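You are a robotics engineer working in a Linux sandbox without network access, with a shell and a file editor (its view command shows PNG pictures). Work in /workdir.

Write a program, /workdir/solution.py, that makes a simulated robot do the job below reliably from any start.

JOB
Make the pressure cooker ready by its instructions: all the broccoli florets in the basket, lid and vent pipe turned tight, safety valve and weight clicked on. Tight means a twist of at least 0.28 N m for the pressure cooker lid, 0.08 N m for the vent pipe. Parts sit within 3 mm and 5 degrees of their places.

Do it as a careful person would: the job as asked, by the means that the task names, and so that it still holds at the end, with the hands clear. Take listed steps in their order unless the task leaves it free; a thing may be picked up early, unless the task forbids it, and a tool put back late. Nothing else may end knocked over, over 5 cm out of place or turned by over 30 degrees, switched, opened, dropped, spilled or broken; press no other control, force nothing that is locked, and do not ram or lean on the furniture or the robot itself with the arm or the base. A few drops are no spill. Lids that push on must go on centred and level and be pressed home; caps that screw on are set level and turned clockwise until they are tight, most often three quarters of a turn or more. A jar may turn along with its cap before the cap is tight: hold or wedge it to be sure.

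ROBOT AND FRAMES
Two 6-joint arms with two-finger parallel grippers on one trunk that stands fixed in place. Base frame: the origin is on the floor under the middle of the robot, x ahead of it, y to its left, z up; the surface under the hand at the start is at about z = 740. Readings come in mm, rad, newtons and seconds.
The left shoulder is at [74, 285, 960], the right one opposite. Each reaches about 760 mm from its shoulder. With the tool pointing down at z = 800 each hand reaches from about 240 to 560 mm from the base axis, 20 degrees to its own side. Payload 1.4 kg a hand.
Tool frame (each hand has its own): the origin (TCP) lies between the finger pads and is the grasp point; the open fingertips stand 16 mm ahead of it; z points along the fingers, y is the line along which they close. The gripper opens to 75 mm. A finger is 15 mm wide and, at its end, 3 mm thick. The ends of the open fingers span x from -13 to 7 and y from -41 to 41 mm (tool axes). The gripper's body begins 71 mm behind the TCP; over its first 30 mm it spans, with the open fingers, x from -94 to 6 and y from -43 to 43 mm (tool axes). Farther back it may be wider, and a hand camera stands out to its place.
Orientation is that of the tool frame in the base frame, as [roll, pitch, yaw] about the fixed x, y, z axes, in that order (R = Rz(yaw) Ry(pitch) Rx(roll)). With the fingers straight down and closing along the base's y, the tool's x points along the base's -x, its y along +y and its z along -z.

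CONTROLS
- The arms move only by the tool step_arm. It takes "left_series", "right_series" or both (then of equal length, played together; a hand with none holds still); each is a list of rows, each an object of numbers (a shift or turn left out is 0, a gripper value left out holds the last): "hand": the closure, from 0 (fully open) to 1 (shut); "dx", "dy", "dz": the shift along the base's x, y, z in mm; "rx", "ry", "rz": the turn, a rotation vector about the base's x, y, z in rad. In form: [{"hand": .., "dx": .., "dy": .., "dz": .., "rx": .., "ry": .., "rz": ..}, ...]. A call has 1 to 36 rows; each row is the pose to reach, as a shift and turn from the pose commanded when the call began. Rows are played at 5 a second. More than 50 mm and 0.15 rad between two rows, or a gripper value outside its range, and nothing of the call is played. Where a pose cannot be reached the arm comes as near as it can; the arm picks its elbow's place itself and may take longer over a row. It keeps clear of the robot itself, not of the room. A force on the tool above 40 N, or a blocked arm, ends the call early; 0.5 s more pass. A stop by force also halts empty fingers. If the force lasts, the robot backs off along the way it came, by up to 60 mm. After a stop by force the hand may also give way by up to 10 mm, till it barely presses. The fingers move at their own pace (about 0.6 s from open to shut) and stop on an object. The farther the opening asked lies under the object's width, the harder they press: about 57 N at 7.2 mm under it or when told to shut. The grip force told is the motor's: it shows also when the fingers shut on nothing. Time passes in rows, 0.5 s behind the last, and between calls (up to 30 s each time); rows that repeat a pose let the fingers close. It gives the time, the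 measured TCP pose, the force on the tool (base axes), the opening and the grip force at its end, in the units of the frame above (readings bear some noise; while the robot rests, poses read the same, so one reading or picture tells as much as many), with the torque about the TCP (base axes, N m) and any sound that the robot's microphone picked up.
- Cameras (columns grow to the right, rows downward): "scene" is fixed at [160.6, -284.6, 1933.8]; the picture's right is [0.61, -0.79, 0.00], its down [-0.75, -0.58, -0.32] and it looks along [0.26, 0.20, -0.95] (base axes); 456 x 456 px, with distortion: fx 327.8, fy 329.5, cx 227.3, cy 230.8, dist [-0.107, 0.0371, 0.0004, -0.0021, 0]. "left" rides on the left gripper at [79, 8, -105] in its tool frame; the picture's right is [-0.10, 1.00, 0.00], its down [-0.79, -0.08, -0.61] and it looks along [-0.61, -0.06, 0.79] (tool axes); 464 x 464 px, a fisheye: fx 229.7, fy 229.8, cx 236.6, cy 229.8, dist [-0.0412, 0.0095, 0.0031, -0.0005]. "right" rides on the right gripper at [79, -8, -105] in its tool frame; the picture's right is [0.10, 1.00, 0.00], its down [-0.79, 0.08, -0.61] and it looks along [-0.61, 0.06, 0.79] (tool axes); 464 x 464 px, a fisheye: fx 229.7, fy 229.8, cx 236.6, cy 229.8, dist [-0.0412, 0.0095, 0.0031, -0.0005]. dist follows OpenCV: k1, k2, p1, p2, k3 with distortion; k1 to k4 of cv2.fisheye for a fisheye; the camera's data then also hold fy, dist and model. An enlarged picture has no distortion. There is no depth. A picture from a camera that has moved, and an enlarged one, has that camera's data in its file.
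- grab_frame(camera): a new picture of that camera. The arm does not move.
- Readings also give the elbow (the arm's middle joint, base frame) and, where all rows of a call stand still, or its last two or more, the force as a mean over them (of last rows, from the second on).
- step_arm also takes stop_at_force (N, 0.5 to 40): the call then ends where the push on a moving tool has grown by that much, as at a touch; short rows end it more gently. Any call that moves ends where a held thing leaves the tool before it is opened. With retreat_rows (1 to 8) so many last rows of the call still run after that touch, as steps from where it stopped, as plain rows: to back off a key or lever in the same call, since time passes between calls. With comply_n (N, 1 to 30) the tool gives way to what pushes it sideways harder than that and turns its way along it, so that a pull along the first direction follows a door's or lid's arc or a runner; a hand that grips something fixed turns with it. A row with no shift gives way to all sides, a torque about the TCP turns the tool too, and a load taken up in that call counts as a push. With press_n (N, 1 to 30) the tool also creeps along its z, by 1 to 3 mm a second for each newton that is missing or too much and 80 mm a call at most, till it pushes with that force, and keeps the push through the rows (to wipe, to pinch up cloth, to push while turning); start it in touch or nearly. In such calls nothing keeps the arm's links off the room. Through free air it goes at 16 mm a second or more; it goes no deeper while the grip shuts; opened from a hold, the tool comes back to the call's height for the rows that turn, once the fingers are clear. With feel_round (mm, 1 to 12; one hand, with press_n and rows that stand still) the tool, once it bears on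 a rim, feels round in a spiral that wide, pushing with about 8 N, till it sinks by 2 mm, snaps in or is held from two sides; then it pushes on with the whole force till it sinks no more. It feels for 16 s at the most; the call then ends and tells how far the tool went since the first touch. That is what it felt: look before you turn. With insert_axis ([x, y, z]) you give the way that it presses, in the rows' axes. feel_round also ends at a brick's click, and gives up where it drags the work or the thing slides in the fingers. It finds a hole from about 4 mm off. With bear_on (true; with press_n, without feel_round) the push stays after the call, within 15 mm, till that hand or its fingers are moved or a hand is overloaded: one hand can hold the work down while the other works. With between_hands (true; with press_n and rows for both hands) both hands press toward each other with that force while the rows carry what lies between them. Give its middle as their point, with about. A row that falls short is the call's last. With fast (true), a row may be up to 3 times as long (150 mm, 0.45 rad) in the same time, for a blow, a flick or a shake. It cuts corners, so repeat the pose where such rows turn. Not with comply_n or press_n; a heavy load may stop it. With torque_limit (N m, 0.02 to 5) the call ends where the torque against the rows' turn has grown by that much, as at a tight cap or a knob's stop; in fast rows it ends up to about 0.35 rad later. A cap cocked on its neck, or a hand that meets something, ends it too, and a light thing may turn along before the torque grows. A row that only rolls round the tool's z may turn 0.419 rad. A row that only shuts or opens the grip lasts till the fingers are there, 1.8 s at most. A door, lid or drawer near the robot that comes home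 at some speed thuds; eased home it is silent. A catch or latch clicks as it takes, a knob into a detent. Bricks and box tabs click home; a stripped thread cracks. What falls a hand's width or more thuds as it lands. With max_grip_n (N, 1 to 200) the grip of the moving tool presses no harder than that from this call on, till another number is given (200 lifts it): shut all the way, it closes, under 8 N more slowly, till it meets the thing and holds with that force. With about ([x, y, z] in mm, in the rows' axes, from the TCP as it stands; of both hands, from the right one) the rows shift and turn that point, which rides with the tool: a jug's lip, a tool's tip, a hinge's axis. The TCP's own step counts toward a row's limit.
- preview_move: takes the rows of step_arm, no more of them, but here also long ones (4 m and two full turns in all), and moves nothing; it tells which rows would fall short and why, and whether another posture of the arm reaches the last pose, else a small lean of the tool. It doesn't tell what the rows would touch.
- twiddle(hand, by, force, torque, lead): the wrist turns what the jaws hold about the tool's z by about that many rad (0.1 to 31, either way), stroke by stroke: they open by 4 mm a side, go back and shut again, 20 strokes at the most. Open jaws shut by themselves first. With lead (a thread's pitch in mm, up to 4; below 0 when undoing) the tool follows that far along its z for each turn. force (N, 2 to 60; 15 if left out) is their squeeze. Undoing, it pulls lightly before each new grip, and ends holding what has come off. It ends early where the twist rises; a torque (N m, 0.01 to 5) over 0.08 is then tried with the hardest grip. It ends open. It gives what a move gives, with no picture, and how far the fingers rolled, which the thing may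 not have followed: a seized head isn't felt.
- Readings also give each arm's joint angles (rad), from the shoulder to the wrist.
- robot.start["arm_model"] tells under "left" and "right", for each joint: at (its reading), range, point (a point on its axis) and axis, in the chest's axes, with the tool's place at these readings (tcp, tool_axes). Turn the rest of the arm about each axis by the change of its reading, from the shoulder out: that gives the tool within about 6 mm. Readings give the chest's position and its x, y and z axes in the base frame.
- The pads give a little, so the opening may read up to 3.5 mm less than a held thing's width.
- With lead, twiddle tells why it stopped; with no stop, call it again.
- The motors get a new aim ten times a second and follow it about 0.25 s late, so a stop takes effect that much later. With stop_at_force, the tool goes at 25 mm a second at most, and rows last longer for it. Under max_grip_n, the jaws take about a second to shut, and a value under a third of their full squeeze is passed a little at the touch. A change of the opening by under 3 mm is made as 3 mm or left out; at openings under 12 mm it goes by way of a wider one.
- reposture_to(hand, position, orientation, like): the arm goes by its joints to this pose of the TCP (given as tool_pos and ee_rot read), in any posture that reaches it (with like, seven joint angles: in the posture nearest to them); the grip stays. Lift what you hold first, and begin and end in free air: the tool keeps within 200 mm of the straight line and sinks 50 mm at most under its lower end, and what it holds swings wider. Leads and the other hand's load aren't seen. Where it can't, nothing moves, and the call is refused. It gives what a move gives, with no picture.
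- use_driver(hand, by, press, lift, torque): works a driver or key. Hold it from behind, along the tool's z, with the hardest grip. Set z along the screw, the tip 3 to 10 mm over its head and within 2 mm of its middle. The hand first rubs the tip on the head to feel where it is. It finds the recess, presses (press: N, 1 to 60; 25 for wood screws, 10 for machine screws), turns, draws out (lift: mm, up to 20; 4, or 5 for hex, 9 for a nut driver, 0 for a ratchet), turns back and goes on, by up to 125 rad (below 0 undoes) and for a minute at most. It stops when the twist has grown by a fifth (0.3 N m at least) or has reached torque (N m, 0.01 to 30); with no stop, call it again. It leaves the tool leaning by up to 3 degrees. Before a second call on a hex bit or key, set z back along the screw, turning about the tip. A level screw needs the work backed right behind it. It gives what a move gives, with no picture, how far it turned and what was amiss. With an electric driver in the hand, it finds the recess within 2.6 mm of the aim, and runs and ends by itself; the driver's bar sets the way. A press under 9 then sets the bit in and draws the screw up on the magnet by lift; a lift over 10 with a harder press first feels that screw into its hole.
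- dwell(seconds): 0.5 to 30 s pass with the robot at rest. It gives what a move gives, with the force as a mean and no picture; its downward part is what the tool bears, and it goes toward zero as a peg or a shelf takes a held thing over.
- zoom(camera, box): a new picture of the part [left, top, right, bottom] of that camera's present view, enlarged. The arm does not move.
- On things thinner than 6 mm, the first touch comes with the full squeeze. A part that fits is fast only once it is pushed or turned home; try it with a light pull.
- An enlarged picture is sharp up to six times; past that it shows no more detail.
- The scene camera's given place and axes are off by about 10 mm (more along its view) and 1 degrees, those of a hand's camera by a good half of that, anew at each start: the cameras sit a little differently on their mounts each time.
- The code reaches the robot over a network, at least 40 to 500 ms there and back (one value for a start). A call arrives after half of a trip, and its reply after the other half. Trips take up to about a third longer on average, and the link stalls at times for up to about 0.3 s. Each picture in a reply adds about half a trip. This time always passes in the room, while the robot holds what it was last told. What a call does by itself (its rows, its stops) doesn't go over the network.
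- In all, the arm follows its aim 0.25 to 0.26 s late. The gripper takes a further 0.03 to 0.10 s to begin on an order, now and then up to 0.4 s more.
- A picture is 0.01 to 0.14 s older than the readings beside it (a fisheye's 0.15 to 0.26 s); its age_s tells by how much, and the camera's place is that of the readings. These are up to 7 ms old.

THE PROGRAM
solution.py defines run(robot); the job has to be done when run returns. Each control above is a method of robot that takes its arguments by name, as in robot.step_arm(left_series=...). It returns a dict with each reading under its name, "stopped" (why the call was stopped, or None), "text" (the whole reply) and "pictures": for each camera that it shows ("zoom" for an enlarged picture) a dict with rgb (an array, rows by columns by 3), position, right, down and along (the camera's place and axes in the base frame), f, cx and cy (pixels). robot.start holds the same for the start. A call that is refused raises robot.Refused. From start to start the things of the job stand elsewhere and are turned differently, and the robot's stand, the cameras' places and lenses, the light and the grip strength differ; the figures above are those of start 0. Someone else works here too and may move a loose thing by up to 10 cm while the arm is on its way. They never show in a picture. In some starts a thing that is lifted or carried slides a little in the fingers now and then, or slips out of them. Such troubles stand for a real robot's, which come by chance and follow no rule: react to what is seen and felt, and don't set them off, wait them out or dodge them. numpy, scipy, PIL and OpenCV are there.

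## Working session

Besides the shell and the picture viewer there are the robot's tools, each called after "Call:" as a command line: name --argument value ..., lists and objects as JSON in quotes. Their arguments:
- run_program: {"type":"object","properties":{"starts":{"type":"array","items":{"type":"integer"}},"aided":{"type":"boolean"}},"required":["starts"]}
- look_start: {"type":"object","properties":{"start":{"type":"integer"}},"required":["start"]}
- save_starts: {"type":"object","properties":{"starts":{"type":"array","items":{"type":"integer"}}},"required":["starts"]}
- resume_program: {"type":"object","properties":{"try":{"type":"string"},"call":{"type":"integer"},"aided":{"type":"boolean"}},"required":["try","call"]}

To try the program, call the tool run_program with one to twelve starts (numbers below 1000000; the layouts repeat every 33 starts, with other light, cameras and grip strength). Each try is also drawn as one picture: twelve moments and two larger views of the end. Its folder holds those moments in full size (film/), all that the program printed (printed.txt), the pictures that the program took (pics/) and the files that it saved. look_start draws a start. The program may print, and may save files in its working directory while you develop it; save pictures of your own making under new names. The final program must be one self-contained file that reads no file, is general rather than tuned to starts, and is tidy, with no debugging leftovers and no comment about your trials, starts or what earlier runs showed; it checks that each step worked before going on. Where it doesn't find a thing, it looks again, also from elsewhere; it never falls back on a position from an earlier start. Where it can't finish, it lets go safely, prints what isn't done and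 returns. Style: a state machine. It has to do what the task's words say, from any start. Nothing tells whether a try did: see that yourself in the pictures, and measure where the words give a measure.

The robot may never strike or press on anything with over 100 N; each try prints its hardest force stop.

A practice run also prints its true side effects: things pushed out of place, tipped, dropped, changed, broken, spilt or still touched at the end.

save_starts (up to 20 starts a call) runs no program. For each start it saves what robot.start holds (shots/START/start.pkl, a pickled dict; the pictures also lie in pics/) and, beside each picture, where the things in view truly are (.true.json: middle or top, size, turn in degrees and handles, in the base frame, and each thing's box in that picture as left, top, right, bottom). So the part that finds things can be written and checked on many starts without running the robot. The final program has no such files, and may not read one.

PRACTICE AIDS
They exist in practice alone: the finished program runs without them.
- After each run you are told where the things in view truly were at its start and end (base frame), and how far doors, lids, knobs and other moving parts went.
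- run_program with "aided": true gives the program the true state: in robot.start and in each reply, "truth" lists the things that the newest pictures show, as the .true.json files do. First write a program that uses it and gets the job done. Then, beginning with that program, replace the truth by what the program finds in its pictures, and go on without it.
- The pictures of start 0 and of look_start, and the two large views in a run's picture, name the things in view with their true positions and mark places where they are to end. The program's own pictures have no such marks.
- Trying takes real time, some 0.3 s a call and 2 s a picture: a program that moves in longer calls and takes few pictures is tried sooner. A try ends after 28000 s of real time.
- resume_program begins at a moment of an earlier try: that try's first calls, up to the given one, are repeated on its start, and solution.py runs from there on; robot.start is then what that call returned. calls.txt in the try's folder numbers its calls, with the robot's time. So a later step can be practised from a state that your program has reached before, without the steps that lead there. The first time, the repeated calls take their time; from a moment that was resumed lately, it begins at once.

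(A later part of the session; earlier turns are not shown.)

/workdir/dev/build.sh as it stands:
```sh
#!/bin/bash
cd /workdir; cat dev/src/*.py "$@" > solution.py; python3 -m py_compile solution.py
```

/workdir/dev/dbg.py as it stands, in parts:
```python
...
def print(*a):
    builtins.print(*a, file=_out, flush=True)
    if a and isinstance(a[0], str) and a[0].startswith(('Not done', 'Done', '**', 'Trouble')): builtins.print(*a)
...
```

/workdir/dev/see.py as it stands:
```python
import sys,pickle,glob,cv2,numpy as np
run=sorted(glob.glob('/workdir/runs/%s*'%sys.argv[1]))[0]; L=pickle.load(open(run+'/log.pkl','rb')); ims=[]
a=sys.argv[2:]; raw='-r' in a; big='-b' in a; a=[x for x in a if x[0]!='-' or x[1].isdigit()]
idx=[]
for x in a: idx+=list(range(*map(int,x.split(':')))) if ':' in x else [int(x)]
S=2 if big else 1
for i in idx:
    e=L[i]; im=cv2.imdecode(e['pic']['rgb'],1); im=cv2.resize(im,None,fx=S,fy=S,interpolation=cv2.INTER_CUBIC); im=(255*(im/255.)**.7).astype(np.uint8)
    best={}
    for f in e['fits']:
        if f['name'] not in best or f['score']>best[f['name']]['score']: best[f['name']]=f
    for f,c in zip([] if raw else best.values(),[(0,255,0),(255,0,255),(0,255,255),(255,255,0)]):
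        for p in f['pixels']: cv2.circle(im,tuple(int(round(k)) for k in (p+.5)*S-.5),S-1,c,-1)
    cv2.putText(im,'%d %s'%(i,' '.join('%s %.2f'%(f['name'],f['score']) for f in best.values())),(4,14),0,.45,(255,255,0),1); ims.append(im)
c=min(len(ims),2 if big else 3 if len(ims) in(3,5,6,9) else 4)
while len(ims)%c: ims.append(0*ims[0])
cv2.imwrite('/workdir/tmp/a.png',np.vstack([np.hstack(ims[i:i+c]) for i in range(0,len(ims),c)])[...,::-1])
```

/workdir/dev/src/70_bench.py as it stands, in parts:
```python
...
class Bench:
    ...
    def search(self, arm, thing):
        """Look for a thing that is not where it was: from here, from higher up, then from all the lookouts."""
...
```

```bash
cd /workdir && cat dev/src/57_search.py dev/src/40_parts.py; cat dev/dbg.py; cat dev/mk.sh
```

```text
# ---------------------------------------------------------------- searching the table

CELL = 3.0
GRID = np.stack(np.meshgrid(np.arange(130, 1000, CELL), np.arange(-750, 870, CELL), indexing="ij"), -1)


def plan_view(view, height):
    """The picture laid onto a level plane, and where it shows that plane well."""
    points = np.dstack([GRID, np.full(GRID.shape[:2], height)])
    pixels = view.project(points)
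    steep = np.linalg.norm(points - view.eye, axis=-1) < 2.6 * (view.eye[2] - height)
    return view.sample(view.sharp, pixels), view.shows(pixels) & steep


def tints(logs):
    """Red over green, green over blue, and green, as logarithms."""
    return logs @ np.array([[1, 0, 0], [-1, 1, 1], [0, -1, 0]], np.float32)


def table_tint(views):
    """The commonest colour on the table's level before the robot."""
    samples = []
    for view in views:
        image, shown = plan_view(view, TABLE)
        samples.append(tints(image[shown & (np.abs(GRID - [520, 60]) < [200, 450]).all(2)]))
    samples = np.vstack(samples)
    tint = np.median(samples, 0)
    for _ in range(3):
        tint = np.median(samples[np.linalg.norm(samples[:, :2] - tint[:2], axis=1) < 0.2], 0)
    return tint


def circle_places(view, radius, height, count=4):
    """Where the picture shows circles of about that radius at about that height."""
    image, shown = plan_view(view, height)
    slope = cv2.Sobel(image, cv2.CV_32F, 0, 1) + 1j * cv2.Sobel(image, cv2.CV_32F, 1, 0)
    slope = (slope * slope).sum(2) / ((np.abs(slope) ** 2).sum(2) + 1.0) * shown
    steps = np.arange(-int(1.2 * radius / CELL), int(1.2 * radius / CELL) + 1) * CELL
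    offsets, votes = steps[:, None] + 1j * steps, 0
    for scale in (0.93, 1.0, 1.07):
        band = np.exp(-0.5 * ((np.abs(offsets) - scale * radius) / 3) ** 2)
        kernel = band / band.sum() * np.exp(2j * np.angle(offsets))
        votes = np.maximum(votes, sum(cv2.filter2D(part(slope), -1, part(kernel), borderType=cv2.BORDER_CONSTANT)
                                      for part in (np.real, np.imag)))
    tops = (votes == ndimage.maximum_filter(votes, 15)) & (votes > 0.2)
    return GRID[tops][np.argsort(-votes[tops])[:count]]


def coloured_right(view, frame, bands):
    """Whether circles round the thing's middle are as warm in colour, beside the table's, as they should be."""
    for radius, height, least, most in bands:
        pixels = view.project(apply(frame, circle(radius, height)))
        warmth = (tints(view.sample(view.sharp, pixels)) - view.arm.table_tint)[view.shows(pixels), :2].sum(1)
        if len(warmth) and np.mean((warmth > least) & (warmth < most)) < 0.5:
            return False
    return True


def best_cluster(votes, width):
    """Of (place, merit, ...) tuples, those around the place that has most merit near it."""
    def near(vote):
        return [other for other in votes if flat_distance(vote[0], other[0]) < width]
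    return max((near(vote) for vote in votes), key=lambda group: sum(one[1] for one in group), default=[])


def round_sightings(thing, views, others=()):
    """Fits of a big round thing, clear of the others, that agree with each other, as (place, merit, view, fit)."""
    votes = []
    for view in views:
        for x, y in circle_places(view, thing.radius - 2, thing.level + thing.pivot):
            if any(flat_distance((x, y), other.place) < 0.6 * (thing.radius + other.radius) for other in others):
                continue
            found = fit(view, thing.edges, pose([x, y, thing.level]), leeway(18, 18, 0.05), 12, thing.pivot)
            if found.seen > 0.45 and found.score > 0.48 and coloured_right(view, found.frame, thing.bands):
                merit = (found.score - 0.35) * np.exp(-0.5 * ((found.place[2] - thing.level) / 30) ** 2)
                votes.append((found.place, merit, view, found))
    return best_cluster(votes, 55)


def hidden_by(view, things, margin=4.0):
    """The picture's pixels that those things cover."""
    return view.covered([thing.hull(margin) for thing in things if thing.frame is not None])


def blobs(view, thing, height, hidden=False):
    """Patches of the thing's colour and size, as (place at that height, pixels)."""
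    blur = 0.8 if view.fisheye is not None else 2.0
    mask = thing.coloured(tints(view.logs(blur)) - view.arm.table_tint) & (view.clear > 0) & ~np.asarray(hidden)
    count, labels = cv2.connectedComponents(cv2.morphologyEx(mask.astype(np.uint8), cv2.MORPH_CLOSE, np.ones((3, 3))))
    found = []
    for label in 1 + np.flatnonzero(np.bincount(labels.ravel(), minlength=count)[1:] >= 12):
        pixels = np.argwhere(labels == label)[:, ::-1].astype(float)
        middle = pixels.mean(0)
        ray, right, down = view.rays(middle + [[0, 0], [1, 0], [0, 1]])
        place = view.on_level(middle, height)
        area = len(pixels) * norm(np.cross(right - ray, down - ray)) * norm(place - view.eye) ** 2
        narrow, wide = np.linalg.eigvalsh(np.cov(pixels.T) + np.eye(2) / 12)
        compact = wide < 12 * narrow and len(pixels) > 7 * np.sqrt(narrow * wide)
        if ray[2] < -0.15 and compact and thing.area[0] < area < thing.area[1]:
            found.append((place, pixels))
    return found


def small_sightings(thing, views, covers, chart):
    """Places on the table where a small thing seems to be, the likeliest first."""
    votes = []
    for view in views:
        for place, _ in blobs(view, thing, TABLE + 3 + thing.pivot, hidden_by(view, covers)):
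            if chart.on_table(place, -8) and norm(place - view.eye) < 750:
                votes.append((place, (350 / max(norm(place - view.eye), 250)) ** 2))
    places = []
    while votes:
        group = best_cluster(votes, 22)
        places.append(np.average([vote[0] for vote in group], 0, [vote[1] for vote in group]))
        votes = [vote for vote in votes if flat_distance(vote[0], places[-1]) > 35]
    return places


def distance_map(mask):
    """The distance from the marked cells in mm, negative inside them."""
    if not mask.any():
        return np.full(mask.shape, 1000.0)
    return CELL * (ndimage.distance_transform_edt(~mask) - ndimage.distance_transform_edt(mask))


def look_up(chart, points):
    cells = np.round((np.asarray(points)[..., :2] - GRID[0, 0]) / CELL).astype(int)
    return chart[np.clip(cells[..., 0], 0, chart.shape[0] - 1), np.clip(cells[..., 1], 0, chart.shape[1] - 1)]


def opened(mask, cells):
    return cv2.morphologyEx(mask.astype(np.uint8), cv2.MORPH_OPEN, np.ones((cells, cells))) > 0


class Chart:
    """The table without the job's parts: its edges, the prep board, other low things and the instruction card."""

    def __init__(self, views, things, drying_place):
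        layers = []
        for view in views:
            image, shown = plan_view(view, TABLE + 3)
            pixels = np.clip(np.round(view.project(np.dstack([GRID, np.full(shown.shape, TABLE + 3)]))), 0, view.size - 1)
            shown &= ~hidden_by(view, things, 6)[pixels[..., 1].astype(int), pixels[..., 0].astype(int)]
            layers.append(np.ma.array(tints(image) - view.arm.table_tint, mask=np.dstack([~shown] * 3)))
        red, green, light = np.moveaxis(np.ma.median(np.ma.stack(layers), 0).filled(0.0), 2, 0)
        grey, yellow = red + green < -0.2, green - red + 0.25 * light > 0.21
        wood = ~grey & ~yellow
        x, y = GRID[:, 0, 0], GRID[0, :, 1]
        share = ndimage.uniform_filter1d(wood[:, (y > -300) & (y < 500)].mean(1), 3)
        self.front = x[np.flatnonzero((share < 0.35) & (x < 420)).max(initial=0)] + CELL
        share = ndimage.uniform_filter1d(wood[(x > self.front + 5) & (x < self.front + 330)].mean(0), 3)
        self.right = y[np.flatnonzero((share < 0.2) & (y < -380)).max(initial=0)] + CELL
        self.left = y[np.flatnonzero((share < 0.2) & (y > 480)).min(initial=len(y) - 1)] - CELL
        self.inside = np.min([GRID[..., 0] - self.front, GRID[..., 1] - self.right, self.left - GRID[..., 1]], 0)

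        board = np.zeros(wood.shape, np.uint8)
        cream = opened((red < -0.14) & (light > 0.5) & (self.inside > 0) & (GRID[..., 0] < self.front + 280), 3)
        count, labels = cv2.connectedComponents(cv2.dilate(cream.astype(np.uint8), np.ones((9, 9))))
        if count > 1:
            cells = np.argwhere(cream & (labels == np.argmax(np.bincount(labels[cream]))))[:, ::-1]
            cv2.fillConvexPoly(board, np.round(cv2.boxPoints(cv2.minAreaRect(cells))).astype(np.int32), 1)
        self.board = distance_map(board > 0)
        other = (self.inside > 6) & (self.board > 7)
        self.card = distance_map(opened(grey & other & (GRID[..., 0] > self.front + 280), 15))
        _, labels = cv2.connectedComponents(opened(yellow & other & (red > -0.25), 4).astype(np.uint8))
        low = (labels > 0) & (np.bincount(labels.ravel())[labels] * CELL ** 2 > 800)
        self.low = distance_map(low | (np.linalg.norm(GRID - drying_place[:2], axis=2) < 100))

    def on_table(self, place, margin):
        return look_up(self.inside, place) > margin and look_up(self.card, place) > margin

    def level(self, place):
        return TABLE + 8.0 if look_up(self.board, place) < 0 else TABLE


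NO_POSTS = np.zeros((0, 5))
BODY_FRONT, BODY_TOP, BODY_BERTH = 147.0, 905.0, 29.0


class Room:
    """All that a hand and its load have to keep clear of."""

    def __init__(self, chart, posts):
        self.chart, self.posts = chart, np.vstack([NO_POSTS, *posts])

    def clearance(self, centres, sizes):
        """For each bunch of balls, with their radii and allowances, the least distance from the room."""
        height, (radii, allowances) = centres[..., 2], sizes.T

        def apart(beside, above):
            return np.hypot(np.maximum(beside, 0), np.maximum(above, 0)) + np.minimum(np.maximum(beside, above), 0)

        body = apart(centres[..., 0] - BODY_FRONT, height - BODY_TOP) - np.maximum(BODY_BERTH - radii, 0)
        least = np.minimum(height - TABLE + allowances, body)
        for x, y, inner, outer, top in self.posts:
            close = np.hypot(centres[..., 0, 0] - x, centres[..., 0, 1] - y) < outer + 320
            out = np.hypot(centres[close, :, 0] - x, centres[close, :, 1] - y)
            distance = apart(np.maximum(out - outer, inner - out), height[close] - top)
            least[close] = np.minimum(least[close], distance + allowances)
        if self.chart is not None:
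            least = np.minimum(least, centres[..., 1] - self.chart.right)
            for layer, top in ((self.chart.board, 8), (self.chart.low, 12), (self.chart.card, 275)):
                least = np.minimum(least, apart(look_up(layer, centres), height - TABLE - top) + allowances)
        return np.min(least - radii, -1)


# ---------------------------------------------------------------- the parts' shapes (origin under the middle, z up)

def finger_edges(opening):
    corners = np.array([(6.6, 0.0, 16.9), (8.1, 1.7, 14.0), (8.7, 6.4, -13.4), (9.5, 21.8, -51.7),
                        (-4.6, 0.0, 16.7), (-19.2, 0.0, 0.0), (-34.0, 0.1, -17.6)])
    rows = []
    for side in (-1, 1):
        points = (corners + [0, opening / 2, 0]) * [1, side, 1]
        for a, b, count, weight, outward in ((0, 1, 4, 3, UP), (1, 2, 14, 1, (0, side, 0)), (2, 3, 24, 1, (0, side, 0)),
                                             (0, 4, 4, 1, (0, -side, 0)), (4, 5, 8, 1, (0, -side, 0)),
                                             (5, 6, 10, 1, (0, -side, 0))):
            share = (np.arange(count)[:, None] + 0.5) / count
            rows.append(edges(points[a] + share * (points[b] - points[a]), unit(points[b] - points[a]), outward,
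                              (0.8, 0.2, -0.3), weight))
    return np.vstack(rows)


def rounded(radius, low, high, edge):
    """The profile of a cylinder whose upper edge is rounded."""
    return [(radius, low), (radius, high - edge), (radius - 0.29 * edge, high - 0.29 * edge), (radius - edge, high)]


VALVE_CAP = turned_body([(7.5, 6.7), (8.5, 7.2)] + rounded(9, 8.2, 20, 1.9))
VALVE_STEM = turned_body([(4.2, 0), (5.1, 1), (5.1, 7)], count=24)
PIPE_NUT = turned_body([(9.81, 0), (9.81, 12)], count=6)
PIPE_TUBE = turned_body([(4.45, 12), (4.45, 32)], count=32)
WEIGHT_CAP = turned_body([(15, 18), (15, 20)])
WEIGHT_KNOB = turned_body(rounded(9, 25, 33, 2))
WEIGHT_BODY = turned_body([(14.5, 0), (15, 0.5), (15, 18)])
STUD, SOCKET = np.array([52.4, 0.0, 35.3]), np.array([-52.4, 0.0, 34.5])
STUD_BODY = turned_body([(4, -9.5), (4, -1), (3, 0)])
SOCKET_BODY = turned_body([(11.5, -9.5), (11.5, -0.5), (11, 0)])
LID_DOME = turned_body([(97.2, 14), (72, 25)], count=90)
LID_KNOB = turned_body([(22, 37.5), (22, 56), (20.5, 57.5)])
BASKET_KNOB = turned_body([(9, 56), (9, 73)], count=24)


def valve_edges(eye):
    return np.vstack([not_behind(outline(VALVE_CAP, eye, RED), VALVE_STEM, eye, 0),
                      not_behind(outline(VALVE_STEM, eye, RED, 28), VALVE_CAP, eye, 2)])


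def seated_valve_edges(eye):
    return outline(VALVE_CAP, eye, RED)


def pipe_edges(eye):
    nut = np.vstack([outline(PIPE_NUT, eye, BRASS, weight=0.5), creases(PIPE_NUT, eye)])
    rows = [not_behind(nut, PIPE_TUBE, eye), not_behind(outline(PIPE_TUBE, eye, BRASS, 40, 0.5), PIPE_NUT, eye)]
    if unit(eye - 32 * UP)[2] > 0.25:
        rows += [rim(4.45, 32, ANY, 24), rim(1.45, 32, DARK, 12, 2.0)]
    return np.vstack(rows)


def weight_edges(eye):
    return np.vstack([not_behind(outline(WEIGHT_CAP, eye, ANY), WEIGHT_KNOB, eye),
                      not_behind(outline(WEIGHT_KNOB, eye, ANY, 40), WEIGHT_CAP, eye, 0),
                      not_behind(outline(WEIGHT_BODY, eye, ANY, weight=0.5), WEIGHT_CAP, eye),
                      outline(WEIGHT_KNOB, eye, ANY, 32, 0.5)])


def lid_edges(eye):
    return np.vstack([not_behind(rim(97.2, 14, GREY, 90), LID_KNOB, eye), rim(21, 55, ANY, 30)])


def far_lid_edges(eye):
    return np.vstack([not_behind(outline(LID_DOME, eye, GREY, 90), LID_KNOB, eye), outline(LID_KNOB, eye, DARK)])


def stud_edges(eye):
    return np.vstack([outline(STUD_BODY, eye, ANY, 40), rim(3, 0, ANY, 24)])


def socket_edges(eye):
    return np.vstack([outline(SOCKET_BODY, eye, ANY), rim(7, 0, ANY, 30), rim(5.4, -1.7, (0.3, 0.3, 0.3), 30)])


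def pot_edges(eye):
    return np.vstack([rim(92, 113.5, GREY), rim(77, 110, ANY)])


def trivet_edges(eye):
    return np.vstack([hoop(70.5, 23, 4, eye, ANY), rim(11, 25, ANY, 16)])


def seated_trivet_edges(eye):
    return np.vstack([hoop(70, 23, 4, eye, LIGHT), rim(10, 25, ANY, 16)])


def basket_edges(eye):
    return np.vstack([rim(73, 40, GREY), rim(70, 40, ANY)])


def seated_basket_edges(eye):
    return np.vstack([rim(72.4, 40, LIGHT), outline(BASKET_KNOB, eye, DARK, 16)])


def ring_edges(eye):
    rows = hoop(83.6, 4.5, 5, eye, BLUE)
    outward = unit(rows[:, :3] * [1, 1, 0])
    rows[:, :3] += 1.5 * np.sign(np.sum(rows[:, 6:9] * outward, 1, keepdims=True)) * outward + 2 * np.sign(rows[:, 8:9]) * UP
    return rows


# ---- development only
import io, os, pickle, time
np.set_printoptions(precision=1, suppress=True, linewidth=200)
LOG, TAG, TRUTH, CALLS = [], [''], {}, [0]
VERBOSE = 1
import builtins
_out = open('debug.txt', 'w')
def print(*a):
    builtins.print(*a, file=_out, flush=True)
    if a and isinstance(a[0], str) and a[0].startswith(('Not done', 'Done', '**', 'Trouble')): builtins.print(*a)
_call, _fit, _view = Arm.call, fit, Arm.view
def _logged_call(self, control, **arguments):
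    reply = _call(self, control, **arguments)
    CALLS[0] += 1
    if reply.get('stopped'): print('   !! stopped', self.side, reply['stopped'])
    odd = [l for l in reply.get('text', '').split('\n') if l.strip() and not l.startswith(('stops so far', 'left_', 'right_', 'chest', 't:', 'taken', 'left joints', 'right joints', 'truth', 'stopped in')) and control not in ('zoom', 'grab_frame')]
    if odd: print('   ~~', odd)
    if 'pictures' in reply and len(reply['pictures']):
        p = dict(list(reply['pictures'].values())[0])
        p['rgb'] = cv2.imencode('.png', p['rgb'])[1]
        LOG.append(dict(tag=TAG[0], side=self.side, pic=p, tool=self.reading, mount=self.mount.copy(), errors=self.errors.copy(), opening=self.opening, t=reply.get('t'),
                        q=self.readings.get(self.side + '_joint angles'), truth=reply.get('truth'), fits=[], call=CALLS[0], tint=self.table_tint))
    return reply
Arm.call = _logged_call
def _logged_view(self, box=None):
    view = _view(self, box); view.index = len(LOG) - 1
    return view
Arm.view = _logged_view
def true_near(view, frame, name):
    ts = [t for t in LOG[view.index]['truth'] or [] if name.replace('_', ' ').split()[-1] == t['name'].split()[-1]]
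    return min(ts, key=lambda t: norm(np.array(t['centre']) - frame[:3, 3]), default=None)
def fit(view, model, guess, information, search=0.0, height=0.0):
    f = _fit(view, model, guess, information, search, height)
    if TAG[0] != 'look_around' and hasattr(view, 'index') and view.index < len(LOG):
        rows = model(apply(inverse(f.frame), view.eye)); u = view.project(apply(f.frame, rows[:, :3]))
        name = getattr(model, '__name__', '?').replace('_edges', '')
        LOG[view.index]['fits'].append(dict(name=name, pixels=u[view.shows(u)], score=f.score, frame=f.frame, guess=guess))
        if VERBOSE and (f.score > .45 or len(LOG[view.index]['fits']) < 2):
            t = true_near(view, f.frame, name)
            extra = ''
            if t:
                c = apply(f.frame, [0, 0, t['size'][2] / 2]); extra = 'true %s y%.0f t%.0f err %s' % (t['centre'], t['yaw'], t['tilt'], c - t['centre'])
            print('   #%d %s s%.2f v%.2f at %s tilt %s d %s %s' % (view.index, name, f.score, f.seen, f.place, np.degrees(f.frame[:2, 2]), f.place - guess[:3, 3], extra))
    return f
def save_log():
    pickle.dump(LOG, open('log.pkl', 'wb'))
class _P(pickle.Pickler):
    def persistent_id(self, o):
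        if o is self.robot: return 'robot'
        if isinstance(o, type) and globals().get(o.__name__) is o and o.__module__ == __name__: return o.__name__
class _U(pickle.Unpickler):
    def persistent_load(self, k): return self.robot if k == 'robot' else globals()[k]
def dump(robot, job, state):
    with open('state_%03d_%s.pkl' % (CALLS[0], state), 'wb') as f:
        p = _P(f); p.robot = robot; p.dump((job, state, CALLS[0]))
def resume(robot, path):
    u = _U(open(path, 'rb')); u.robot = robot
    job, state, CALLS[0] = u.load()
    print('   resume gap', gap(job.left.reading, pose(robot.start['left_tool_pos'], job.left.reading[:3, :3]))[0])
    job.left.readings.update({k: v for k, v in robot.start.items() if k.startswith(('left_', 'right_'))})
    state = RESUME[1] or state
    return job, state
def _wrap_state(name):
    method = getattr(Job, name)
    def state(self):
        TAG[0] = name; dump(self.left.robot, self, name)
        print('==', name, 'call', CALLS[0], 'cpu %.0f' % time.process_time())
        if name == STOP_AT[0]: raise SystemExit
        return method(self)
    setattr(Job, name, state)
STOP_AT = [None]
for _n in [n for n, v in list(vars(Job).items()) if callable(v) and v.__code__.co_argcount == 1 and any(('"%s"' % n) in l for l in open('/workdir/dev/src/80_job.py'))]: _wrap_state(_n)
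_plan_move = plan_move
def plan_move(thing, *a, **k):
    m = _plan_move(thing, *a, **k)
    if m is None: print('   plan', thing.name, None); return m
    print('   plan %s: %s cost %.1f lean %.0f roll %.0f spot %s' % (thing.name, m.arm.side, m.cost, np.degrees(np.arccos(-m.tool[2, 2])), np.degrees(m.arm.reach.posture(m.tool)[5]), m.spot and (m.spot[0][:3, 3], 'lying' * int(is_lying(m.spot[0])))))
    return m
_shut = Arm.shut
def _logged_shut(self, squeeze):
    a = self.tool; _shut(self, squeeze)
    print('   shut %.1f force %.1f moved %s F %s' % (self.opening, self.readings[self.side + '_gripper_force'], self.tool[:3, 3] - a[:3, 3], self.force))
Arm.shut = _logged_shut
_run = run
RESUME = [None, None]
def run(robot):
    try:
        if RESUME[0]:
            job, state = resume(robot, RESUME[0])
            if 'carry_out' in globals(): carry_out(job, state)
            else:
                while state != 'stop': state = getattr(job, state)()
        else: _run(robot)
    except SystemExit: pass
    except Exception:
        import traceback; print(' ', traceback.format_exc()); print('**', traceback.format_exc()[-300:])
    finally: save_log()

_fm = Floret.measure
def _floret_measure(self, view, spread):
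    f = _fm(self, view, spread)
    t = f is not None and true_near(view, f, 'floret')
    print('   #%d floret' % view.index, None if f is None else (f[:3, 3], round(np.degrees(heading(f[:, 0])))), t and (t['centre'], t['yaw'] + 90, t['tilt'], apply(inverse(f), t['centre'])))
    if f is not None: LOG[view.index]['fits'].append(dict(name='floret', pixels=view.project(apply(f, [(x, 0, 21) for x in range(-38, 13, 2)] + [(0, y, 21) for y in range(-23, 24, 2)])), score=1, frame=f))
    return f
Floret.measure = _floret_measure


def say(arm,tag):
    print('  ',tag,'z %.1f'%arm.tool[2,3],arm.tool[:2,3],'F',arm.force,'T',np.array(arm.readings[arm.side+'_wrist_torque'])*1000,'roll %.0f'%np.degrees(arm.reach.posture(arm.tool)[5]),'open %.1f'%arm.opening)
def truth(arm,*names):
    arm.view(); print('   truth',[(t['name'].split()[-1],t['centre'],t['yaw'],t['tilt']) for t in LOG[-1]['truth'] or [] if t['name'].split()[-1] in names])
MOST_TROUBLES = 4
_call2 = Arm.call
def _capped(self, control, **a):
    if CALLS[0] > CAP[0]: print('** call cap'); raise SystemExit
    return _call2(self, control, **a)
CAP = [1000]
Arm.call = _capped
#!/bin/bash
# mk.sh [stop_state|-] [resume pickle] : development build
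cd /workdir; { [ -n "$1" ] && [ "$1" != - ] && echo "STOP_AT[0]='$1'"; [ -n "$2" ] && echo "RESUME[0]='$(realpath $2)'"; true; } > tmp/opt.py
dev/build.sh dev/dbg.py tmp/opt.py $3
```

```bash
cd /workdir && ls runs | tail -50 | tr '\n' ' '; echo; for f in runs/0{22,24,26,27,29,30,33,37}_*/debug.txt; do grep -n -B3 -A4 "left the tool" $f | grep -v '   #' | cut -c1-200 | sed "s|^|$(basename $(dirname $f)) |" ; done | grep -E "left the tool|plan|shut" | head -70
```

```text
020_start1 020_start11 020_start2 020_start6 021_start11 021_start2 022_start11 022_start2 022_start33 022_start8 023_start8 024_start1 024_start3 024_start4 024_start41 024_start5 024_start6 025_start4 026_start10 026_start34 026_start7 026_start9 027_start37 027_start40 027_start43 027_start9 028_start33 028_start35 029_start40 029_start9 030_start4 030_start41 030_start6 030_start67 031_start11 031_start35 031_start67 032_start11 033_start36 033_start4 033_start44 033_start67 034_start44 035_start44 036_start44 036_start77 037_start38 037_start4 037_start44 037_start76 
022_start11 6-   shut 21.2 force 55.0 moved [-2.2  0.8 -5.7] F [0.9 0.4 5.2]
022_start11 7:   !! stopped left stopped in row 5 (left hand): the held thing left the tool; the commanded pose is now the measured one
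022_start11 12-   shut 23.6 force 54.6 moved [-0.2 -0.1 -0.6] F [3.6 1.4 0.2]
022_start11 13:   !! stopped left stopped in row 6 (left hand): the held thing left the tool; the commanded pose is now the measured one
022_start11 18-   shut 24.0 force 54.6 moved [-0.6 -1.  -2.2] F [-2.8  0.   0.5]
022_start11 19:   !! stopped left stopped in row 6 (left hand): the held thing left the tool; the commanded pose is now the measured one
022_start11 23-   shut 23.2 force 55.1 moved [-0.4  0.2 -1.2] F [-3.5 -1.1  3.1]
022_start11 24:   !! stopped left stopped in row 5 (left hand): the held thing left the tool; the commanded pose is now the measured one
022_start11 29-   shut 24.0 force 55.0 moved [-0.1 -0.  -1.7] F [-1.2  0.7  0.7]
022_start11 30:   !! stopped left stopped in row 6 (left hand): the held thing left the tool; the commanded pose is now the measured one
022_start11 38-   shut 24.0 force 54.9 moved [-0.6 -1.2 -4.6] F [-0.5 -0.4  1. ]
022_start11 39:   !! stopped left stopped in row 6 (left hand): the held thing left the tool; the commanded pose is now the measured one
022_start11 43-   shut 23.6 force 55.0 moved [ 0.3 -0.5  3.1] F [-0.9 -0.9  1.2]
022_start11 44:   !! stopped left stopped in row 6 (left hand): the held thing left the tool; the commanded pose is now the measured one
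022_start11 49-   shut 23.6 force 55.4 moved [-0.2  0.1 -0.9] F [0.8 0.9 0.5]
022_start11 50:   !! stopped left stopped in row 7 (left hand): the held thing left the tool; the commanded pose is now the measured one
022_start11 54-   shut 23.2 force 55.2 moved [ 0.  -0.2 -0.8] F [2.3 2.2 0.3]
022_start11 55:   !! stopped left stopped in row 6 (left hand): the held thing left the tool; the commanded pose is now the measured one
022_start11 59-   shut 23.6 force 55.0 moved [ 0.4 -0.4 -0.5] F [2.9 1.8 1.4]
022_start11 60:   !! stopped left stopped in row 6 (left hand): the held thing left the tool; the commanded pose is now the measured one
022_start11 64-   shut 23.6 force 54.9 moved [ 0.1 -0.3 -0.5] F [-4.6 -2.   1.5]
022_start11 65:   !! stopped left stopped in row 6 (left hand): the held thing left the tool; the commanded pose is now the measured one
022_start11 72-   shut 23.6 force 54.8 moved [-0.4 -0.  -1.3] F [-5.1 -0.9  4. ]
022_start11 73:   !! stopped left stopped in row 6 (left hand): the held thing left the tool; the commanded pose is now the measured one
022_start11 77-   shut 23.2 force 54.7 moved [-0.6  0.1 -0.9] F [1.6 0.  0.6]
022_start11 78:   !! stopped left stopped in row 7 (left hand): the held thing left the tool; the commanded pose is now the measured one
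022_start11 82-   shut 24.0 force 54.6 moved [-0.6 -0.1 -1.7] F [3.1 1.6 0.5]
022_start11 83:   !! stopped left stopped in row 7 (left hand): the held thing left the tool; the commanded pose is now the measured one
022_start11 87-   shut 24.0 force 54.9 moved [0.4 0.6 1.1] F [3.3 1.1 0.3]
022_start11 256:   !! stopped left stopped in row 9 (left hand): the held thing left the tool; the commanded pose is now the measured one
022_start11 258:Trouble: the left arm was stopped: stopped in row 9 (left hand): the held thing left the tool; the commanded pose is now the measured one.
022_start11 260-   shut 0.0 force 42.1 moved [-0.3  0.2 -0.5] F [ 0.   1.4 -0.7]
022_start11 302-   shut 7.6 force 54.7 moved [ 0.1 -0.   0.1] F [-1.   0.6 -0.4]
022_start11 303:   !! stopped right stopped in row 5 (right hand): the held thing left the tool; the commanded pose is now the measured one
022_start11 304:Trouble: the right arm was stopped: stopped in row 5 (right hand): the held thing left the tool; the commanded pose is now the measured one.
022_start11 306-   shut 0.0 force 42.3 moved [-0.2 -0.1 -0.3] F [ 1.5  0.7 -1.2]
022_start33 116-   shut 39.8 force 6.6 moved [ 0.  -0.3 -0.9] F [-0.4  0.6  0.8]
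022_start33 119:   !! stopped left stopped in row 5 (left hand): the held thing left the tool; the commanded pose is now the measured one
022_start33 122-   shut 19.1 force 5.2 moved [-3.3 -1.1  1. ] F [-3.2  0.2  1.5]
024_start4 84:   !! stopped left stopped in row 4 (left hand): the held thing left the tool; the commanded pose is now the measured one
024_start4 87-   shut 21.8 force 3.2 moved [-1.3  0.   0.1] F [-0.9  0.1  1.2]
024_start5 208:   !! stopped right stopped in row 23 (right hand): the held thing left the tool; the commanded pose is now the measured one
024_start5 209:Trouble: the right arm was stopped: stopped in row 23 (right hand): the held thing left the tool; the commanded pose is now the measured one.
024_start5 211-   shut 0.0 force 45.1 moved [-0.1  0.   0.1] F [-0.3  0.2 -0.2]
024_start6 5-   shut 24.2 force 52.5 moved [0.7 0.5 0.4] F [-2.5 -0.1  0.3]
024_start6 6:   !! stopped left stopped in row 13 (left hand): the held thing left the tool; the commanded pose is now the measured one
024_start6 10-   shut 24.2 force 51.5 moved [ 0.8 -0.   0.9] F [ 2.8  0.6 -0.1]
024_start6 11:   !! stopped left stopped in row 13 (left hand): the held thing left the tool; the commanded pose is now the measured one
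024_start6 15-   shut 23.8 force 52.0 moved [0.6 0.1 0.9] F [-0.2 -0.8 -0.1]
024_start6 16:   !! stopped left stopped in row 10 (left hand): the held thing left the tool; the commanded pose is now the measured one
024_start6 20-   shut 24.6 force 51.8 moved [0.3 0.5 0.5] F [-2.4 -0.1 -0.1]
024_start6 90:   !! stopped left stopped in row 5 (left hand): the held thing left the tool; the commanded pose is now the measured one
024_start6 91:Trouble: the left arm was stopped: stopped in row 5 (left hand): the held thing left the tool; the commanded pose is now the measured one.
024_start6 93-   shut 0.0 force 35.6 moved [ 0.   0.5 -1.3] F [ 1.5 -2.6  0.4]
024_start6 167:   !! stopped right stopped in row 7 (right hand): the held thing left the tool; the commanded pose is now the measured one
024_start6 168:Trouble: the right arm was stopped: stopped in row 7 (right hand): the held thing left the tool; the commanded pose is now the measured one.
024_start6 170-   shut 0.0 force 40.9 moved [0. 0. 0.] F [ 0.5 -0.2  0.2]
026_start10 103-   shut 30.5 force 7.4 moved [ 0.3  0.  -0.4] F [-0.5  1.4  0.3]
026_start10 106:   !! stopped left stopped in row 9 (left hand): the held thing left the tool; the commanded pose is now the measured one
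026_start10 107:Trouble: the left arm was stopped: stopped in row 9 (left hand): the held thing left the tool; the commanded pose is now the measured one.
026_start10 109-   shut 0.0 force 7.7 moved [-0.7 -0.6  0.6] F [-0.3 -1.4  0.2]
026_start34 166:   !! stopped left stopped in row 6 (left hand): the held thing left the tool; the commanded pose is now the measured one
026_start34 167:Trouble: the left arm was stopped: stopped in row 6 (left hand): the held thing left the tool; the commanded pose is now the measured one.
026_start34 169-   shut 0.0 force 38.9 moved [-0.1  0.3 -0.3] F [ 0.  -0.1  0. ]
027_start37 85-   shut 31.9 force 5.6 moved [-0.1 -0.7 -0.1] F [-0.6  0.4  1.3]
027_start37 86:   !! stopped left stopped in row 3 (left hand): the held thing left the tool; the commanded pose is now the measured one
027_start37 87:Trouble: the left arm was stopped: stopped in row 3 (left hand): the held thing left the tool; the commanded pose is now the measured one.
027_start37 89-   shut 29.2 force 6.9 moved [-0.   0.  -0.4] F [ 0.2  0.  -0.3]
027_start37 95-   shut 33.1 force 6.6 moved [ 0.1 -0.2 -0. ] F [-0.3 -0.2  0.2]
027_start37 96:   !! stopped left stopped in row 3 (left hand): the held thing left the tool; the commanded pose is now the measured one
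```

```bash
cd /workdir && ls runs/037_start76 | head -50 | tr '\n' ' '; echo; grep -n -i -E "left the tool|slip" runs/037_start76/calls.txt | cut -c1-300; sed -n 1,6p runs/037_start76/calls.txt | cut -c1-300; nproc; cat dev/e13.py | head -40
```

```text
calls.txt debug.txt film film.png log.pkl pics printed.txt solution.py state_000_look_around.pkl state_032_clear_way.pkl state_032_draw_lid.pkl state_070_slide_pot.pkl state_086_put_trivet.pkl state_112_put_basket.pkl state_139_put_florets.pkl state_157_recover.pkl state_162_put_florets.pkl state_164_put_florets.pkl state_186_put_florets.pkl state_223_put_florets.pkl state_225_put_ring.pkl state_261_put_lid.pkl state_270_recover.pkl state_275_put_lid.pkl state_286_recover.pkl state_291_put_lid.pkl state_315_tighten_lid.pkl state_331_put_pipe.pkl state_381_recover.pkl state_384_put_pipe.pkl state_490_put_valve.pkl state_526_put_weight.pkl state_587_finish.pkl 
1 2.6 s step_arm
2 5.1 s step_arm
3 5.3 s grab_frame
4 5.5 s zoom
5 9.4 s step_arm
6 9.6 s grab_frame
2
def carry_out(job, state):
    arm = job.left; TAG[0] = 'test'
    for a in job.arms: a.at_limit = False
    job.look_at_far_lid()
    lid = FarthestLid(); lid.frame = job.lid.frame
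    cost, tool, shift = plan_pull(lid, arm, job.room(job.lid))
    local = inverse(lid.plumb) @ tool
    def knob(eye):
        return np.vstack([outline(LID_KNOB, eye, DARK), outline(SOCKET_BODY + SOCKET, eye, ANY), rim(7, 34.5, ANY, 30, centre=SOCKET[:2])])
    def look(tag):
        v = arm.view(); f = lid.measure(v, 8)
        if f is not None: lid.frame = f
        z = arm.close_view(apply(lid.frame, [-15, 0, 40]), 55)
        g = _fit(z, knob, lid.plumb, leeway(6, 4, .01, .06), 8, 40)
        t = [t for t in LOG[-1]['truth'] or [] if t['name'].endswith('lid')]
        out = []
        for fr in (lid.frame, g.frame):
            tips = apply(inverse(fr) @ arm.tool, [(1, s * arm.opening / 2, 16.8) for s in (-1, 1)]); tip = tips[tips[:, 2].argmin()]
            out.append('r %.1f z %.1f' % (norm(tip[:2]), tip[2]))
        print('  ', tag, '#%d' % z.index, 'tool', arm.tool[:3, 3], out, 'F', arm.force, 'open %.1f' % arm.opening, [(x['centre'], x['yaw'], x['tilt']) for x in t])
    arm.travel(arm.drawn_in(backed(tool, HOVER)), job.room(), lid.opening); look('hover')
    ahead = unit(tool[:3, 2] * [1, 1, 0])
    arm.settle(shifted(lid.plumb @ local, -22 * ahead + 1 * UP), 20); look('near')
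    arm.settle(shifted(lid.plumb @ local, -14 * ahead - 1 * UP), 20); look('14')
    for k in range(5):
        want = lid.plumb @ local
        arm.line(shifted(arm.tool, 3.5 * ahead + (want[2, 3] - 1.5 - arm.tool[2, 3]) * .6 * UP), 10); look('step')
    arm.shut(60); look('shut')
    a = arm.tool
    for k in (4, 8, 16, 30, 50):
        ok = arm.line(shifted(a, -ahead * k), 16.0); look('pull %d' % k)
        if not ok: break
```

```bash
cd /workdir && cat > tmp/slips.py <<'E'
import glob,re,pickle,numpy as np,os
for d in sorted(glob.glob('runs/0[23]*_start*')):
    f=d+'/debug.txt'
    if not os.path.exists(f) or int(os.path.basename(d)[:3])<22: continue
    L=[l for l in open(f) if not l.startswith('   #')]
    state=''
    out=[]
    for i,l in enumerate(L):
        if l.startswith('=='): state=l.split()[1]
        if 'left the tool' in l and l.startswith('   !!') and state not in('draw_lid',):
            prev=[x for x in L[max(0,i-4):i] if 'plan' in x]
            out.append((state,re.search(r'row (\d+)',l).group(1),prev[-1].split(':')[0].replace('plan','').strip() if prev else ''))
    print(os.path.basename(d),out)
E
python3 tmp/slips.py
```

```text
022_start11 [('put_lid', '9', 'lid'), ('put_pipe', '5', 'vent pipe')]
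022_start2 []
022_start33 [('put_florets', '5', 'floret')]
022_start8 []
023_start8 []
024_start1 []
024_start3 []
024_start4 [('put_florets', '4', 'floret')]
024_start41 []
024_start5 [('put_pipe', '23', 'vent pipe')]
024_start6 [('put_basket', '5', 'basket'), ('put_ring', '7', 'ring')]
025_start4 []
026_start10 [('put_florets', '9', 'floret')]
026_start34 [('put_lid', '6', 'lid')]
026_start7 []
026_start9 []
027_start37 [('put_florets', '3', 'floret'), ('put_florets', '3', 'floret'), ('put_florets', '4', 'floret'), ('put_ring', '5', 'ring')]
027_start40 []
027_start43 [('put_florets', '8', 'floret'), ('put_florets', '8', 'floret')]
027_start9 [('put_florets', '19', 'floret')]
028_start33 [('look_around', '8', '')]
028_start35 []
029_start40 []
029_start9 [('put_basket', '5', 'basket'), ('put_pipe', '5', 'vent pipe')]
030_start4 []
030_start41 []
030_start6 []
030_start67 []
031_start11 []
031_start35 []
031_start67 []
032_start11 []
033_start36 []
033_start4 []
033_start44 []
033_start67 []
034_start44 [('', '5', '')]
035_start44 [('', '6', '')]
036_start44 []
036_start77 []
037_start38 []
037_start4 []
037_start44 []
037_start76 [('put_florets', '4', 'floret'), ('put_lid', '5', 'lid'), ('put_lid', '5', 'lid'), ('put_pipe', '7', 'vent pipe')]
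```

```bash
cd /workdir && f=runs/037_start44/debug.txt; n=$(grep -n "fingers missed" $f | head -1 | cut -d: -f1); sed -n "$((n-8)),$((n+6))p" $f | cut -c1-220; echo ......; n=$(grep -n "pot is not where" $f | head -1 | cut -d: -f1); sed -n "$((n-12)),$((n+3))p" $f | cut -c1-220; echo .....;  n=$(grep -n "askew" $f | head -1 | cut -d: -f1); sed -n "$((n-16)),$((n+1))p" $f | cut -c1-220
```

```text
   #49 pot s0.70 v0.69 at [431.2 302.8 739.9] tilt [0.3 0.1] d [-0.4  0.3 -1.7] true [422.0, 304.0, 797.0] y-87 t0 err [ 9.5 -1.1 -0.1]
   #50 pot s0.79 v1.00 at [431.7 302.3 741.6] tilt [-0. -0.] d [-0.1 -0.7  1.7] true [422.0, 304.0, 797.0] y-87 t0 err [ 9.6 -1.7  1.6]
   greens 956
== put_florets call 179 cpu 28
   #51 floret (array([444.5, 133.8, 748. ]), 4) ([430.0, 135.0, 768.0], 0.0, 0, array([-14.4,   2.3,  20. ]))
   plan floret: left cost 4.7 lean 0 roll 25 spot None
   #52 floret (array([444.6, 133. , 748. ]), 4) ([430.0, 135.0, 768.0], 0.0, 0, array([-14.4,   3.1,  20. ]))
   #53 floret (array([444.9, 133.7, 748. ]), 4) ([430.0, 135.0, 768.0], 0.0, 0, array([-14.7,   2.4,  20. ]))
Trouble: the fingers missed the floret.
== recover call 190 cpu 29
   #54 pot s0.78 v1.00 at [431.6 304.6 741.5] tilt [-0.1 -0. ] d [-0.   2.3 -0.1] true [422.0, 307.0, 797.0] y-87 t0 err [ 9.5 -2.4  1.5]
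== put_florets call 194 cpu 29
   plan floret: left cost 7.9 lean 0 roll 7 spot None
   #55 floret (array([445.2, 133.4, 748. ]), 4) ([430.0, 135.0, 768.0], 0.0, 0, array([-15.1,   2.7,  20. ]))
   #56 floret (array([445.8, 133.1, 748. ]), 4) ([430.0, 135.0, 768.0], 0.0, 0, array([-15.7,   3.1,  20. ]))
......
   plan lid: left cost 4.4 lean 30 roll 12 spot None
   #80 lid s0.65 v1.00 at [620.5 177.6 739.5] tilt [0.6 0.2] d [-4.5  9.6 -0.5] true [610.0, 184.0, 769.0] y64 t0 err [10.8 -6.3 -0.5]
   #81 lid s0.66 v0.95 at [620.6 178.2 739.3] tilt [0.3 0.2] d [-0.1  0.6 -0.3] true [610.0, 184.0, 769.0] y64 t0 err [10.7 -5.7 -0.7]
   shut 42.6 force 55.1 moved [-0.2 -0.3  0. ] F [0.7 0.6 0.2]
   #82 lid s0.64 v0.84 at [612.2 178.8 762.3] tilt [ 1.4 -0.2] d [-0.5 -0.6  0.6] true [602.0, 185.0, 790.0] y64 t2 err [11.  -6.3  1.2]
   #82 lid s0.64 v0.84 at [612.3 178.8 762.2] tilt [ 1.3 -0.2] d [-3.8 -0.6  0.8] true [602.0, 185.0, 790.0] y64 t2 err [11.  -6.3  1.2]
   #82 lid s0.62 v0.84 at [612.5 179.1 763. ] tilt [ 2.6 -0.1] d [ 3.  -0.3  0.9] true [602.0, 185.0, 790.0] y64 t2 err [11.8 -5.9  1.9]
   #82 lid s0.64 v0.84 at [612.4 178.8 762.2] tilt [ 1.2 -0.2] d [-8.8 -0.6  0.5] true [602.0, 185.0, 790.0] y64 t2 err [11.  -6.3  1.2]
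   #82 lid s0.61 v0.84 at [612.3 179.1 763.1] tilt [ 2.9 -0.2] d [ 7.8 -0.3 -0.2] true [602.0, 185.0, 790.0] y64 t2 err [11.7 -6.   2.1]
   #83 lid s0.60 v0.84 at [423.4 422.  886.6] tilt [0.6 0.8] d [0.6 0.3 0.6] true [407.0, 424.0, 913.0] y68 t0 err [16.8 -1.6  2.6]
   #83 lid s0.60 v0.84 at [423.5 422.  886.6] tilt [0.6 0.8] d [-2.5  0.1  0.7] true [407.0, 424.0, 913.0] y68 t0 err [16.8 -1.6  2.6]
   #83 lid s0.60 v0.84 at [423.4 422.  886.7] tilt [0.7 0.8] d [3.8 0.4 0.2] true [407.0, 424.0, 913.0] y68 t0 err [16.7 -1.6  2.7]
Trouble: the pot is not where it was.
== recover call 318 cpu 36
   shut 42.6 force 54.8 moved [ 0.  -0.  -0.1] F [ 1.8  0.3 -4.1]
   #84 lid s0.48 v0.88 at [458.4 566.5 766.7] tilt [6.5 4.3] d [-4.1 -3.4  0.9] true [442.0, 568.0, 793.0] y94 t8 err [19.7  0.7  2.5]
.....
   lid down at 109.05253978395979 [0.3 0.4 0.6] None
   #93 lid s0.53 v1.00 at [408.2 342.1 853.9] tilt [-1.1 -2.4] d [-2.3 -0.5 -0.1] true [397.0, 342.0, 882.0] y-8 t4 err [10.6 -1.1  0.8]
   lid [  0.    0.  107.9] 2.666716880295681 -8.678928717192058
   plan lid: left cost 13.5 lean 31 roll -5 spot (array([625., 177., 740.]), '')
   #94 lid s0.63 v1.00 at [411.3 340.2 854.6] tilt [-1.2 -1.9] d [ 3.4 -1.3  0.7] true [397.0, 342.0, 882.0] y-8 t4 err [13.7 -2.7  1.5]
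   #95 lid s0.64 v0.95 at [411.1 341.1 854.6] tilt [-1.3 -2. ] d [0.3 1.5 0.3] true [397.0, 342.0, 882.0] y-8 t4 err [13.5 -1.9  1.6]
   shut 42.6 force 55.3 moved [ 0.1 -0.   0.3] F [1.  0.7 0. ]
   #96 lid s0.59 v0.85 at [403.4 340.  878.7] tilt [-2.3 -2.1] d [ 2.2 -0.1  1. ] true [389.0, 341.0, 906.0] y-8 t4 err [13.2 -2.1  1.7]
   #96 lid s0.59 v0.85 at [403.5 340.  878.7] tilt [-2.4 -2.1] d [-1.  -0.1  1.1] true [389.0, 341.0, 906.0] y-8 t4 err [13.3 -2.   1.7]
   #96 lid s0.59 v0.84 at [403.3 339.9 878.8] tilt [-2.2 -2.1] d [ 5.4 -0.   0.7] true [389.0, 341.0, 906.0] y-8 t4 err [13.2 -2.1  1.8]
   #96 lid s0.59 v0.85 at [403.6 340.1 878.6] tilt [-2.6 -2. ] d [-6.  -0.2  0.6] true [389.0, 341.0, 906.0] y-8 t4 err [13.3 -2.   1.5]
   #97 lid s0.69 v0.84 at [625.4 179.5 765.7] tilt [-0.5  0.1] d [-0.3  0.  -0.1] true [617.0, 185.0, 792.0] y-19 t1 err [ 8.1 -5.4  2.7]
   #97 lid s0.69 v0.84 at [625.5 179.5 765.7] tilt [-0.6  0.1] d [-3.5  0.5 -0.1] true [617.0, 185.0, 792.0] y-19 t1 err [ 8.1 -5.4  2.7]
   #97 lid s0.69 v0.84 at [625.4 179.5 765.7] tilt [-0.4  0. ] d [ 2.8 -0.5 -0.4] true [617.0, 185.0, 792.0] y-19 t1 err [ 8.1 -5.4  2.7]
   #97 lid s0.68 v0.84 at [625.5 179.5 765.6] tilt [-0.8  0.1] d [-8.3  1.4 -0.5] true [617.0, 185.0, 792.0] y-19 t1 err [ 8.2 -5.5  2.6]
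   #97 lid s0.67 v0.84 at [625.3 179.6 765.7] tilt [-0.3  0. ] d [ 7.6 -1.4 -1.4] true [617.0, 185.0, 792.0] y-19 t1 err [ 8.1 -5.4  2.7]
Trouble: the lid lay askew.
== recover call 375 cpu 40
```

```bash
cd /workdir && f=runs/037_start44/debug.txt; n=$(grep -n "pot is not where" $f | head -1 | cut -d: -f1); sed -n "$((n-40)),$((n-13))p" $f | grep -v "#8[0-9] lid" | cut -c1-180 | tail -8;  sed -n "$((n+3)),$((n+45))p" $f | awk '{k=$1 $2; if(k!=p) print; p=k}' | cut -c1-180; grep -h "pot past lid" runs/0{29,3}*/debug.txt
```

```text
== put_lid call 287 cpu 33
   plan lid: left cost 19.0 lean 52 roll -26 spot (array([625., 168., 740.]), '')
   #76 lid s0.52 v1.00 at [683.7 419.9 741.1] tilt [-0.1  0.8] d [-3.4 -8.4  2.7] true [668.0, 428.0, 769.0] y47 t0 err [15.6 -7.7  1.1]
   #77 lid s0.51 v1.00 at [683.8 419.8 740.4] tilt [-0.2  0.6] d [ 0.1 -0.5 -0.5] true [668.0, 428.0, 769.0] y47 t0 err [15.8 -7.9  0.4]
   shut 42.8 force 54.7 moved [ 0.   0.5 -0.1] F [2.7 0.3 0.5]
   #78 lid s0.46 v0.88 at [672.6 418.4 761.1] tilt [0.8 1.2] d [ 2.  -0.6  4.7] true [657.0, 426.0, 785.0] y47 t2 err [16.  -6.9  5.1]
   #78 lid s0.49 v0.87 at [673.5 418.  762.3] tilt [-1.2  1.8] d [-0.4  0.2  6.3] true [657.0, 426.0, 785.0] y47 t2 err [15.9 -7.   6.3]
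   #79 lid s0.37 v0.87 at [630.6 160.7 773.2] tilt [-1.   1.8] d [-0.1 -0.   0.4] true [619.0, 165.0, 802.0] y67 t2 err [11.1 -3.4  0.2]
   #84 lid s0.48 v0.88 at [458.4 566.5 766.7] tilt [6.5 4.3] d [-4.1 -3.4  0.9] true [442.0, 568.0, 793.0] y94 t8 err [19.7  0.7  2.5]
   #85 pot s0.21 v1.00 at [421.3 301.6 738.3] tilt [0. 0.] d [-7.7 -3.5 -1.6] true [401.0, 346.0, 802.0] y-88 t4 err [ 20.3 -44.3  -6.7]
   #86 pot s0.62 v0.94 at [411.6 345.6 741.4] tilt [-1.   1.1] d [ 2.6 -2.4  1.4] true [401.0, 346.0, 802.0] y-88 t4 err [ 9.6  0.7 -3.6]
   #87 pot s0.65 v0.97 at [410.7 342.7 745.9] tilt [ 0. -0.] d [ 1.  -5.1  4.6] true [401.0, 346.0, 802.0] y-88 t4 err [ 9.8 -3.3  0.9]
== put_lid call 333 cpu 37
   plan lid: left cost 0.8 lean 0 roll 71 spot None
   #88 lid s0.60 v0.92 at [460.2 574.4 739.8] tilt [-0.6  0.6] d [-2.8  1.4 -0.2] true [450.0, 575.0, 769.0] y94 t0 err [ 9.9 -0.3 -0.2]
   #89 lid s0.63 v0.89 at [462.2 576.1 740.8] tilt [-0.   0.2] d [2.3 1.5 0.8] true [450.0, 575.0, 769.0] y94 t0 err [12.2  1.2  0.8]
   shut 42.9 force 54.6 moved [-1.  -1.  -1.1] F [-4.5 -5.7  0.5]
   #90 lid s0.62 v0.77 at [462.2 576.1 766. ] tilt [-0.1  0.6] d [ 1.6 -1.4  1. ] true [450.0, 577.0, 793.0] y94 t0 err [12.1 -0.6  2. ]
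   #91 lid s0.55 v0.78 at [393.  461.  890.5] tilt [-0.5 -0.7] d [0.1 0.5 0.4] true [379.0, 462.0, 918.0] y-7 t1 err [13.7 -1.3  1.5]
   #91 pot s0.65 v0.55 at [413.  343.4 745.9] tilt [ 0.  -0.2] d [ 2.2  0.7 -0.1] true [400.0, 346.0, 802.0] y-88 t4 err [13.  -2.8  0.9]
   pot past lid [ 2.3  0.6 -0.1]
   #92 lid s0.64 v0.78 at [410.  344.  883.8] tilt [0.  0.2] d [-0.1 -0.1  0.1] true [399.0, 346.0, 912.0] y-7 t1 err [11.  -1.9  0.8]
   lid down at 109.05253978395979 [0.3 0.4 0.6] None
   #93 lid s0.53 v1.00 at [408.2 342.1 853.9] tilt [-1.1 -2.4] d [-2.3 -0.5 -0.1] true [397.0, 342.0, 882.0] y-8 t4 err [10.6 -1.1  0.8]
   lid [  0.    0.  107.9] 2.666716880295681 -8.678928717192058
   plan lid: left cost 13.5 lean 31 roll -5 spot (array([625., 177., 740.]), '')
   #94 lid s0.63 v1.00 at [411.3 340.2 854.6] tilt [-1.2 -1.9] d [ 3.4 -1.3  0.7] true [397.0, 342.0, 882.0] y-8 t4 err [13.7 -2.7  1.5]
   #95 lid s0.64 v0.95 at [411.1 341.1 854.6] tilt [-1.3 -2. ] d [0.3 1.5 0.3] true [397.0, 342.0, 882.0] y-8 t4 err [13.5 -1.9  1.6]
   shut 42.6 force 55.3 moved [ 0.1 -0.   0.3] F [1.  0.7 0. ]
   #96 lid s0.59 v0.85 at [403.4 340.  878.7] tilt [-2.3 -2.1] d [ 2.2 -0.1  1. ] true [389.0, 341.0, 906.0] y-8 t4 err [13.2 -2.1  1.7]
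   #97 lid s0.69 v0.84 at [625.4 179.5 765.7] tilt [-0.5  0.1] d [-0.3  0.  -0.1] true [617.0, 185.0, 792.0] y-19 t1 err [ 8.1 -5.4  2.7]
Trouble: the lid lay askew.
== recover call 375 cpu 40
   #98 pot s0.34 v0.97 at [400.8 346.7 752. ] tilt [ 0.1 -0. ] d [-10.    4.    6.1] true [387.0, 346.0, 801.0] y-88 t6 err [13.9  0.7  8. ]
   #99 pot s0.64 v1.00 at [399.  344.4 743.3] tilt [-4.4  0.5] d [ 2.  -6.6  3.3] true [387.0, 346.0, 801.0] y-88 t6 err [ 7.7 -1.1 -0.9]
   pot past lid [2.8 3.4 3. ]
   pot past lid [-0.1 -2.4 -0.3]
   pot past lid [-0.7 -1.   0. ]
   pot past lid [ 4.7 -1.3  1.5]
   pot past lid [-1.5 -1.3 -0.3]
   pot past lid [-1.5 -0.3 -0. ]
   pot past lid [ 0.4 -1.5 -0.2]
   pot past lid [ 5.2 -3.2  2.9]
   pot past lid [ 0.6 -0.7  0.6]
   pot past lid [ 0.4 -2.3  1.2]
   pot past lid [ 2.3  0.6 -0.1]
   pot past lid [ 1.7 -1.5  0. ]
   pot past lid [ 1.4 -1.7 -0.4]
```

```bash
cd /workdir && python3 dev/see.py 037_start44 83 91 92 93 52 53
```

```text
(no output)
```

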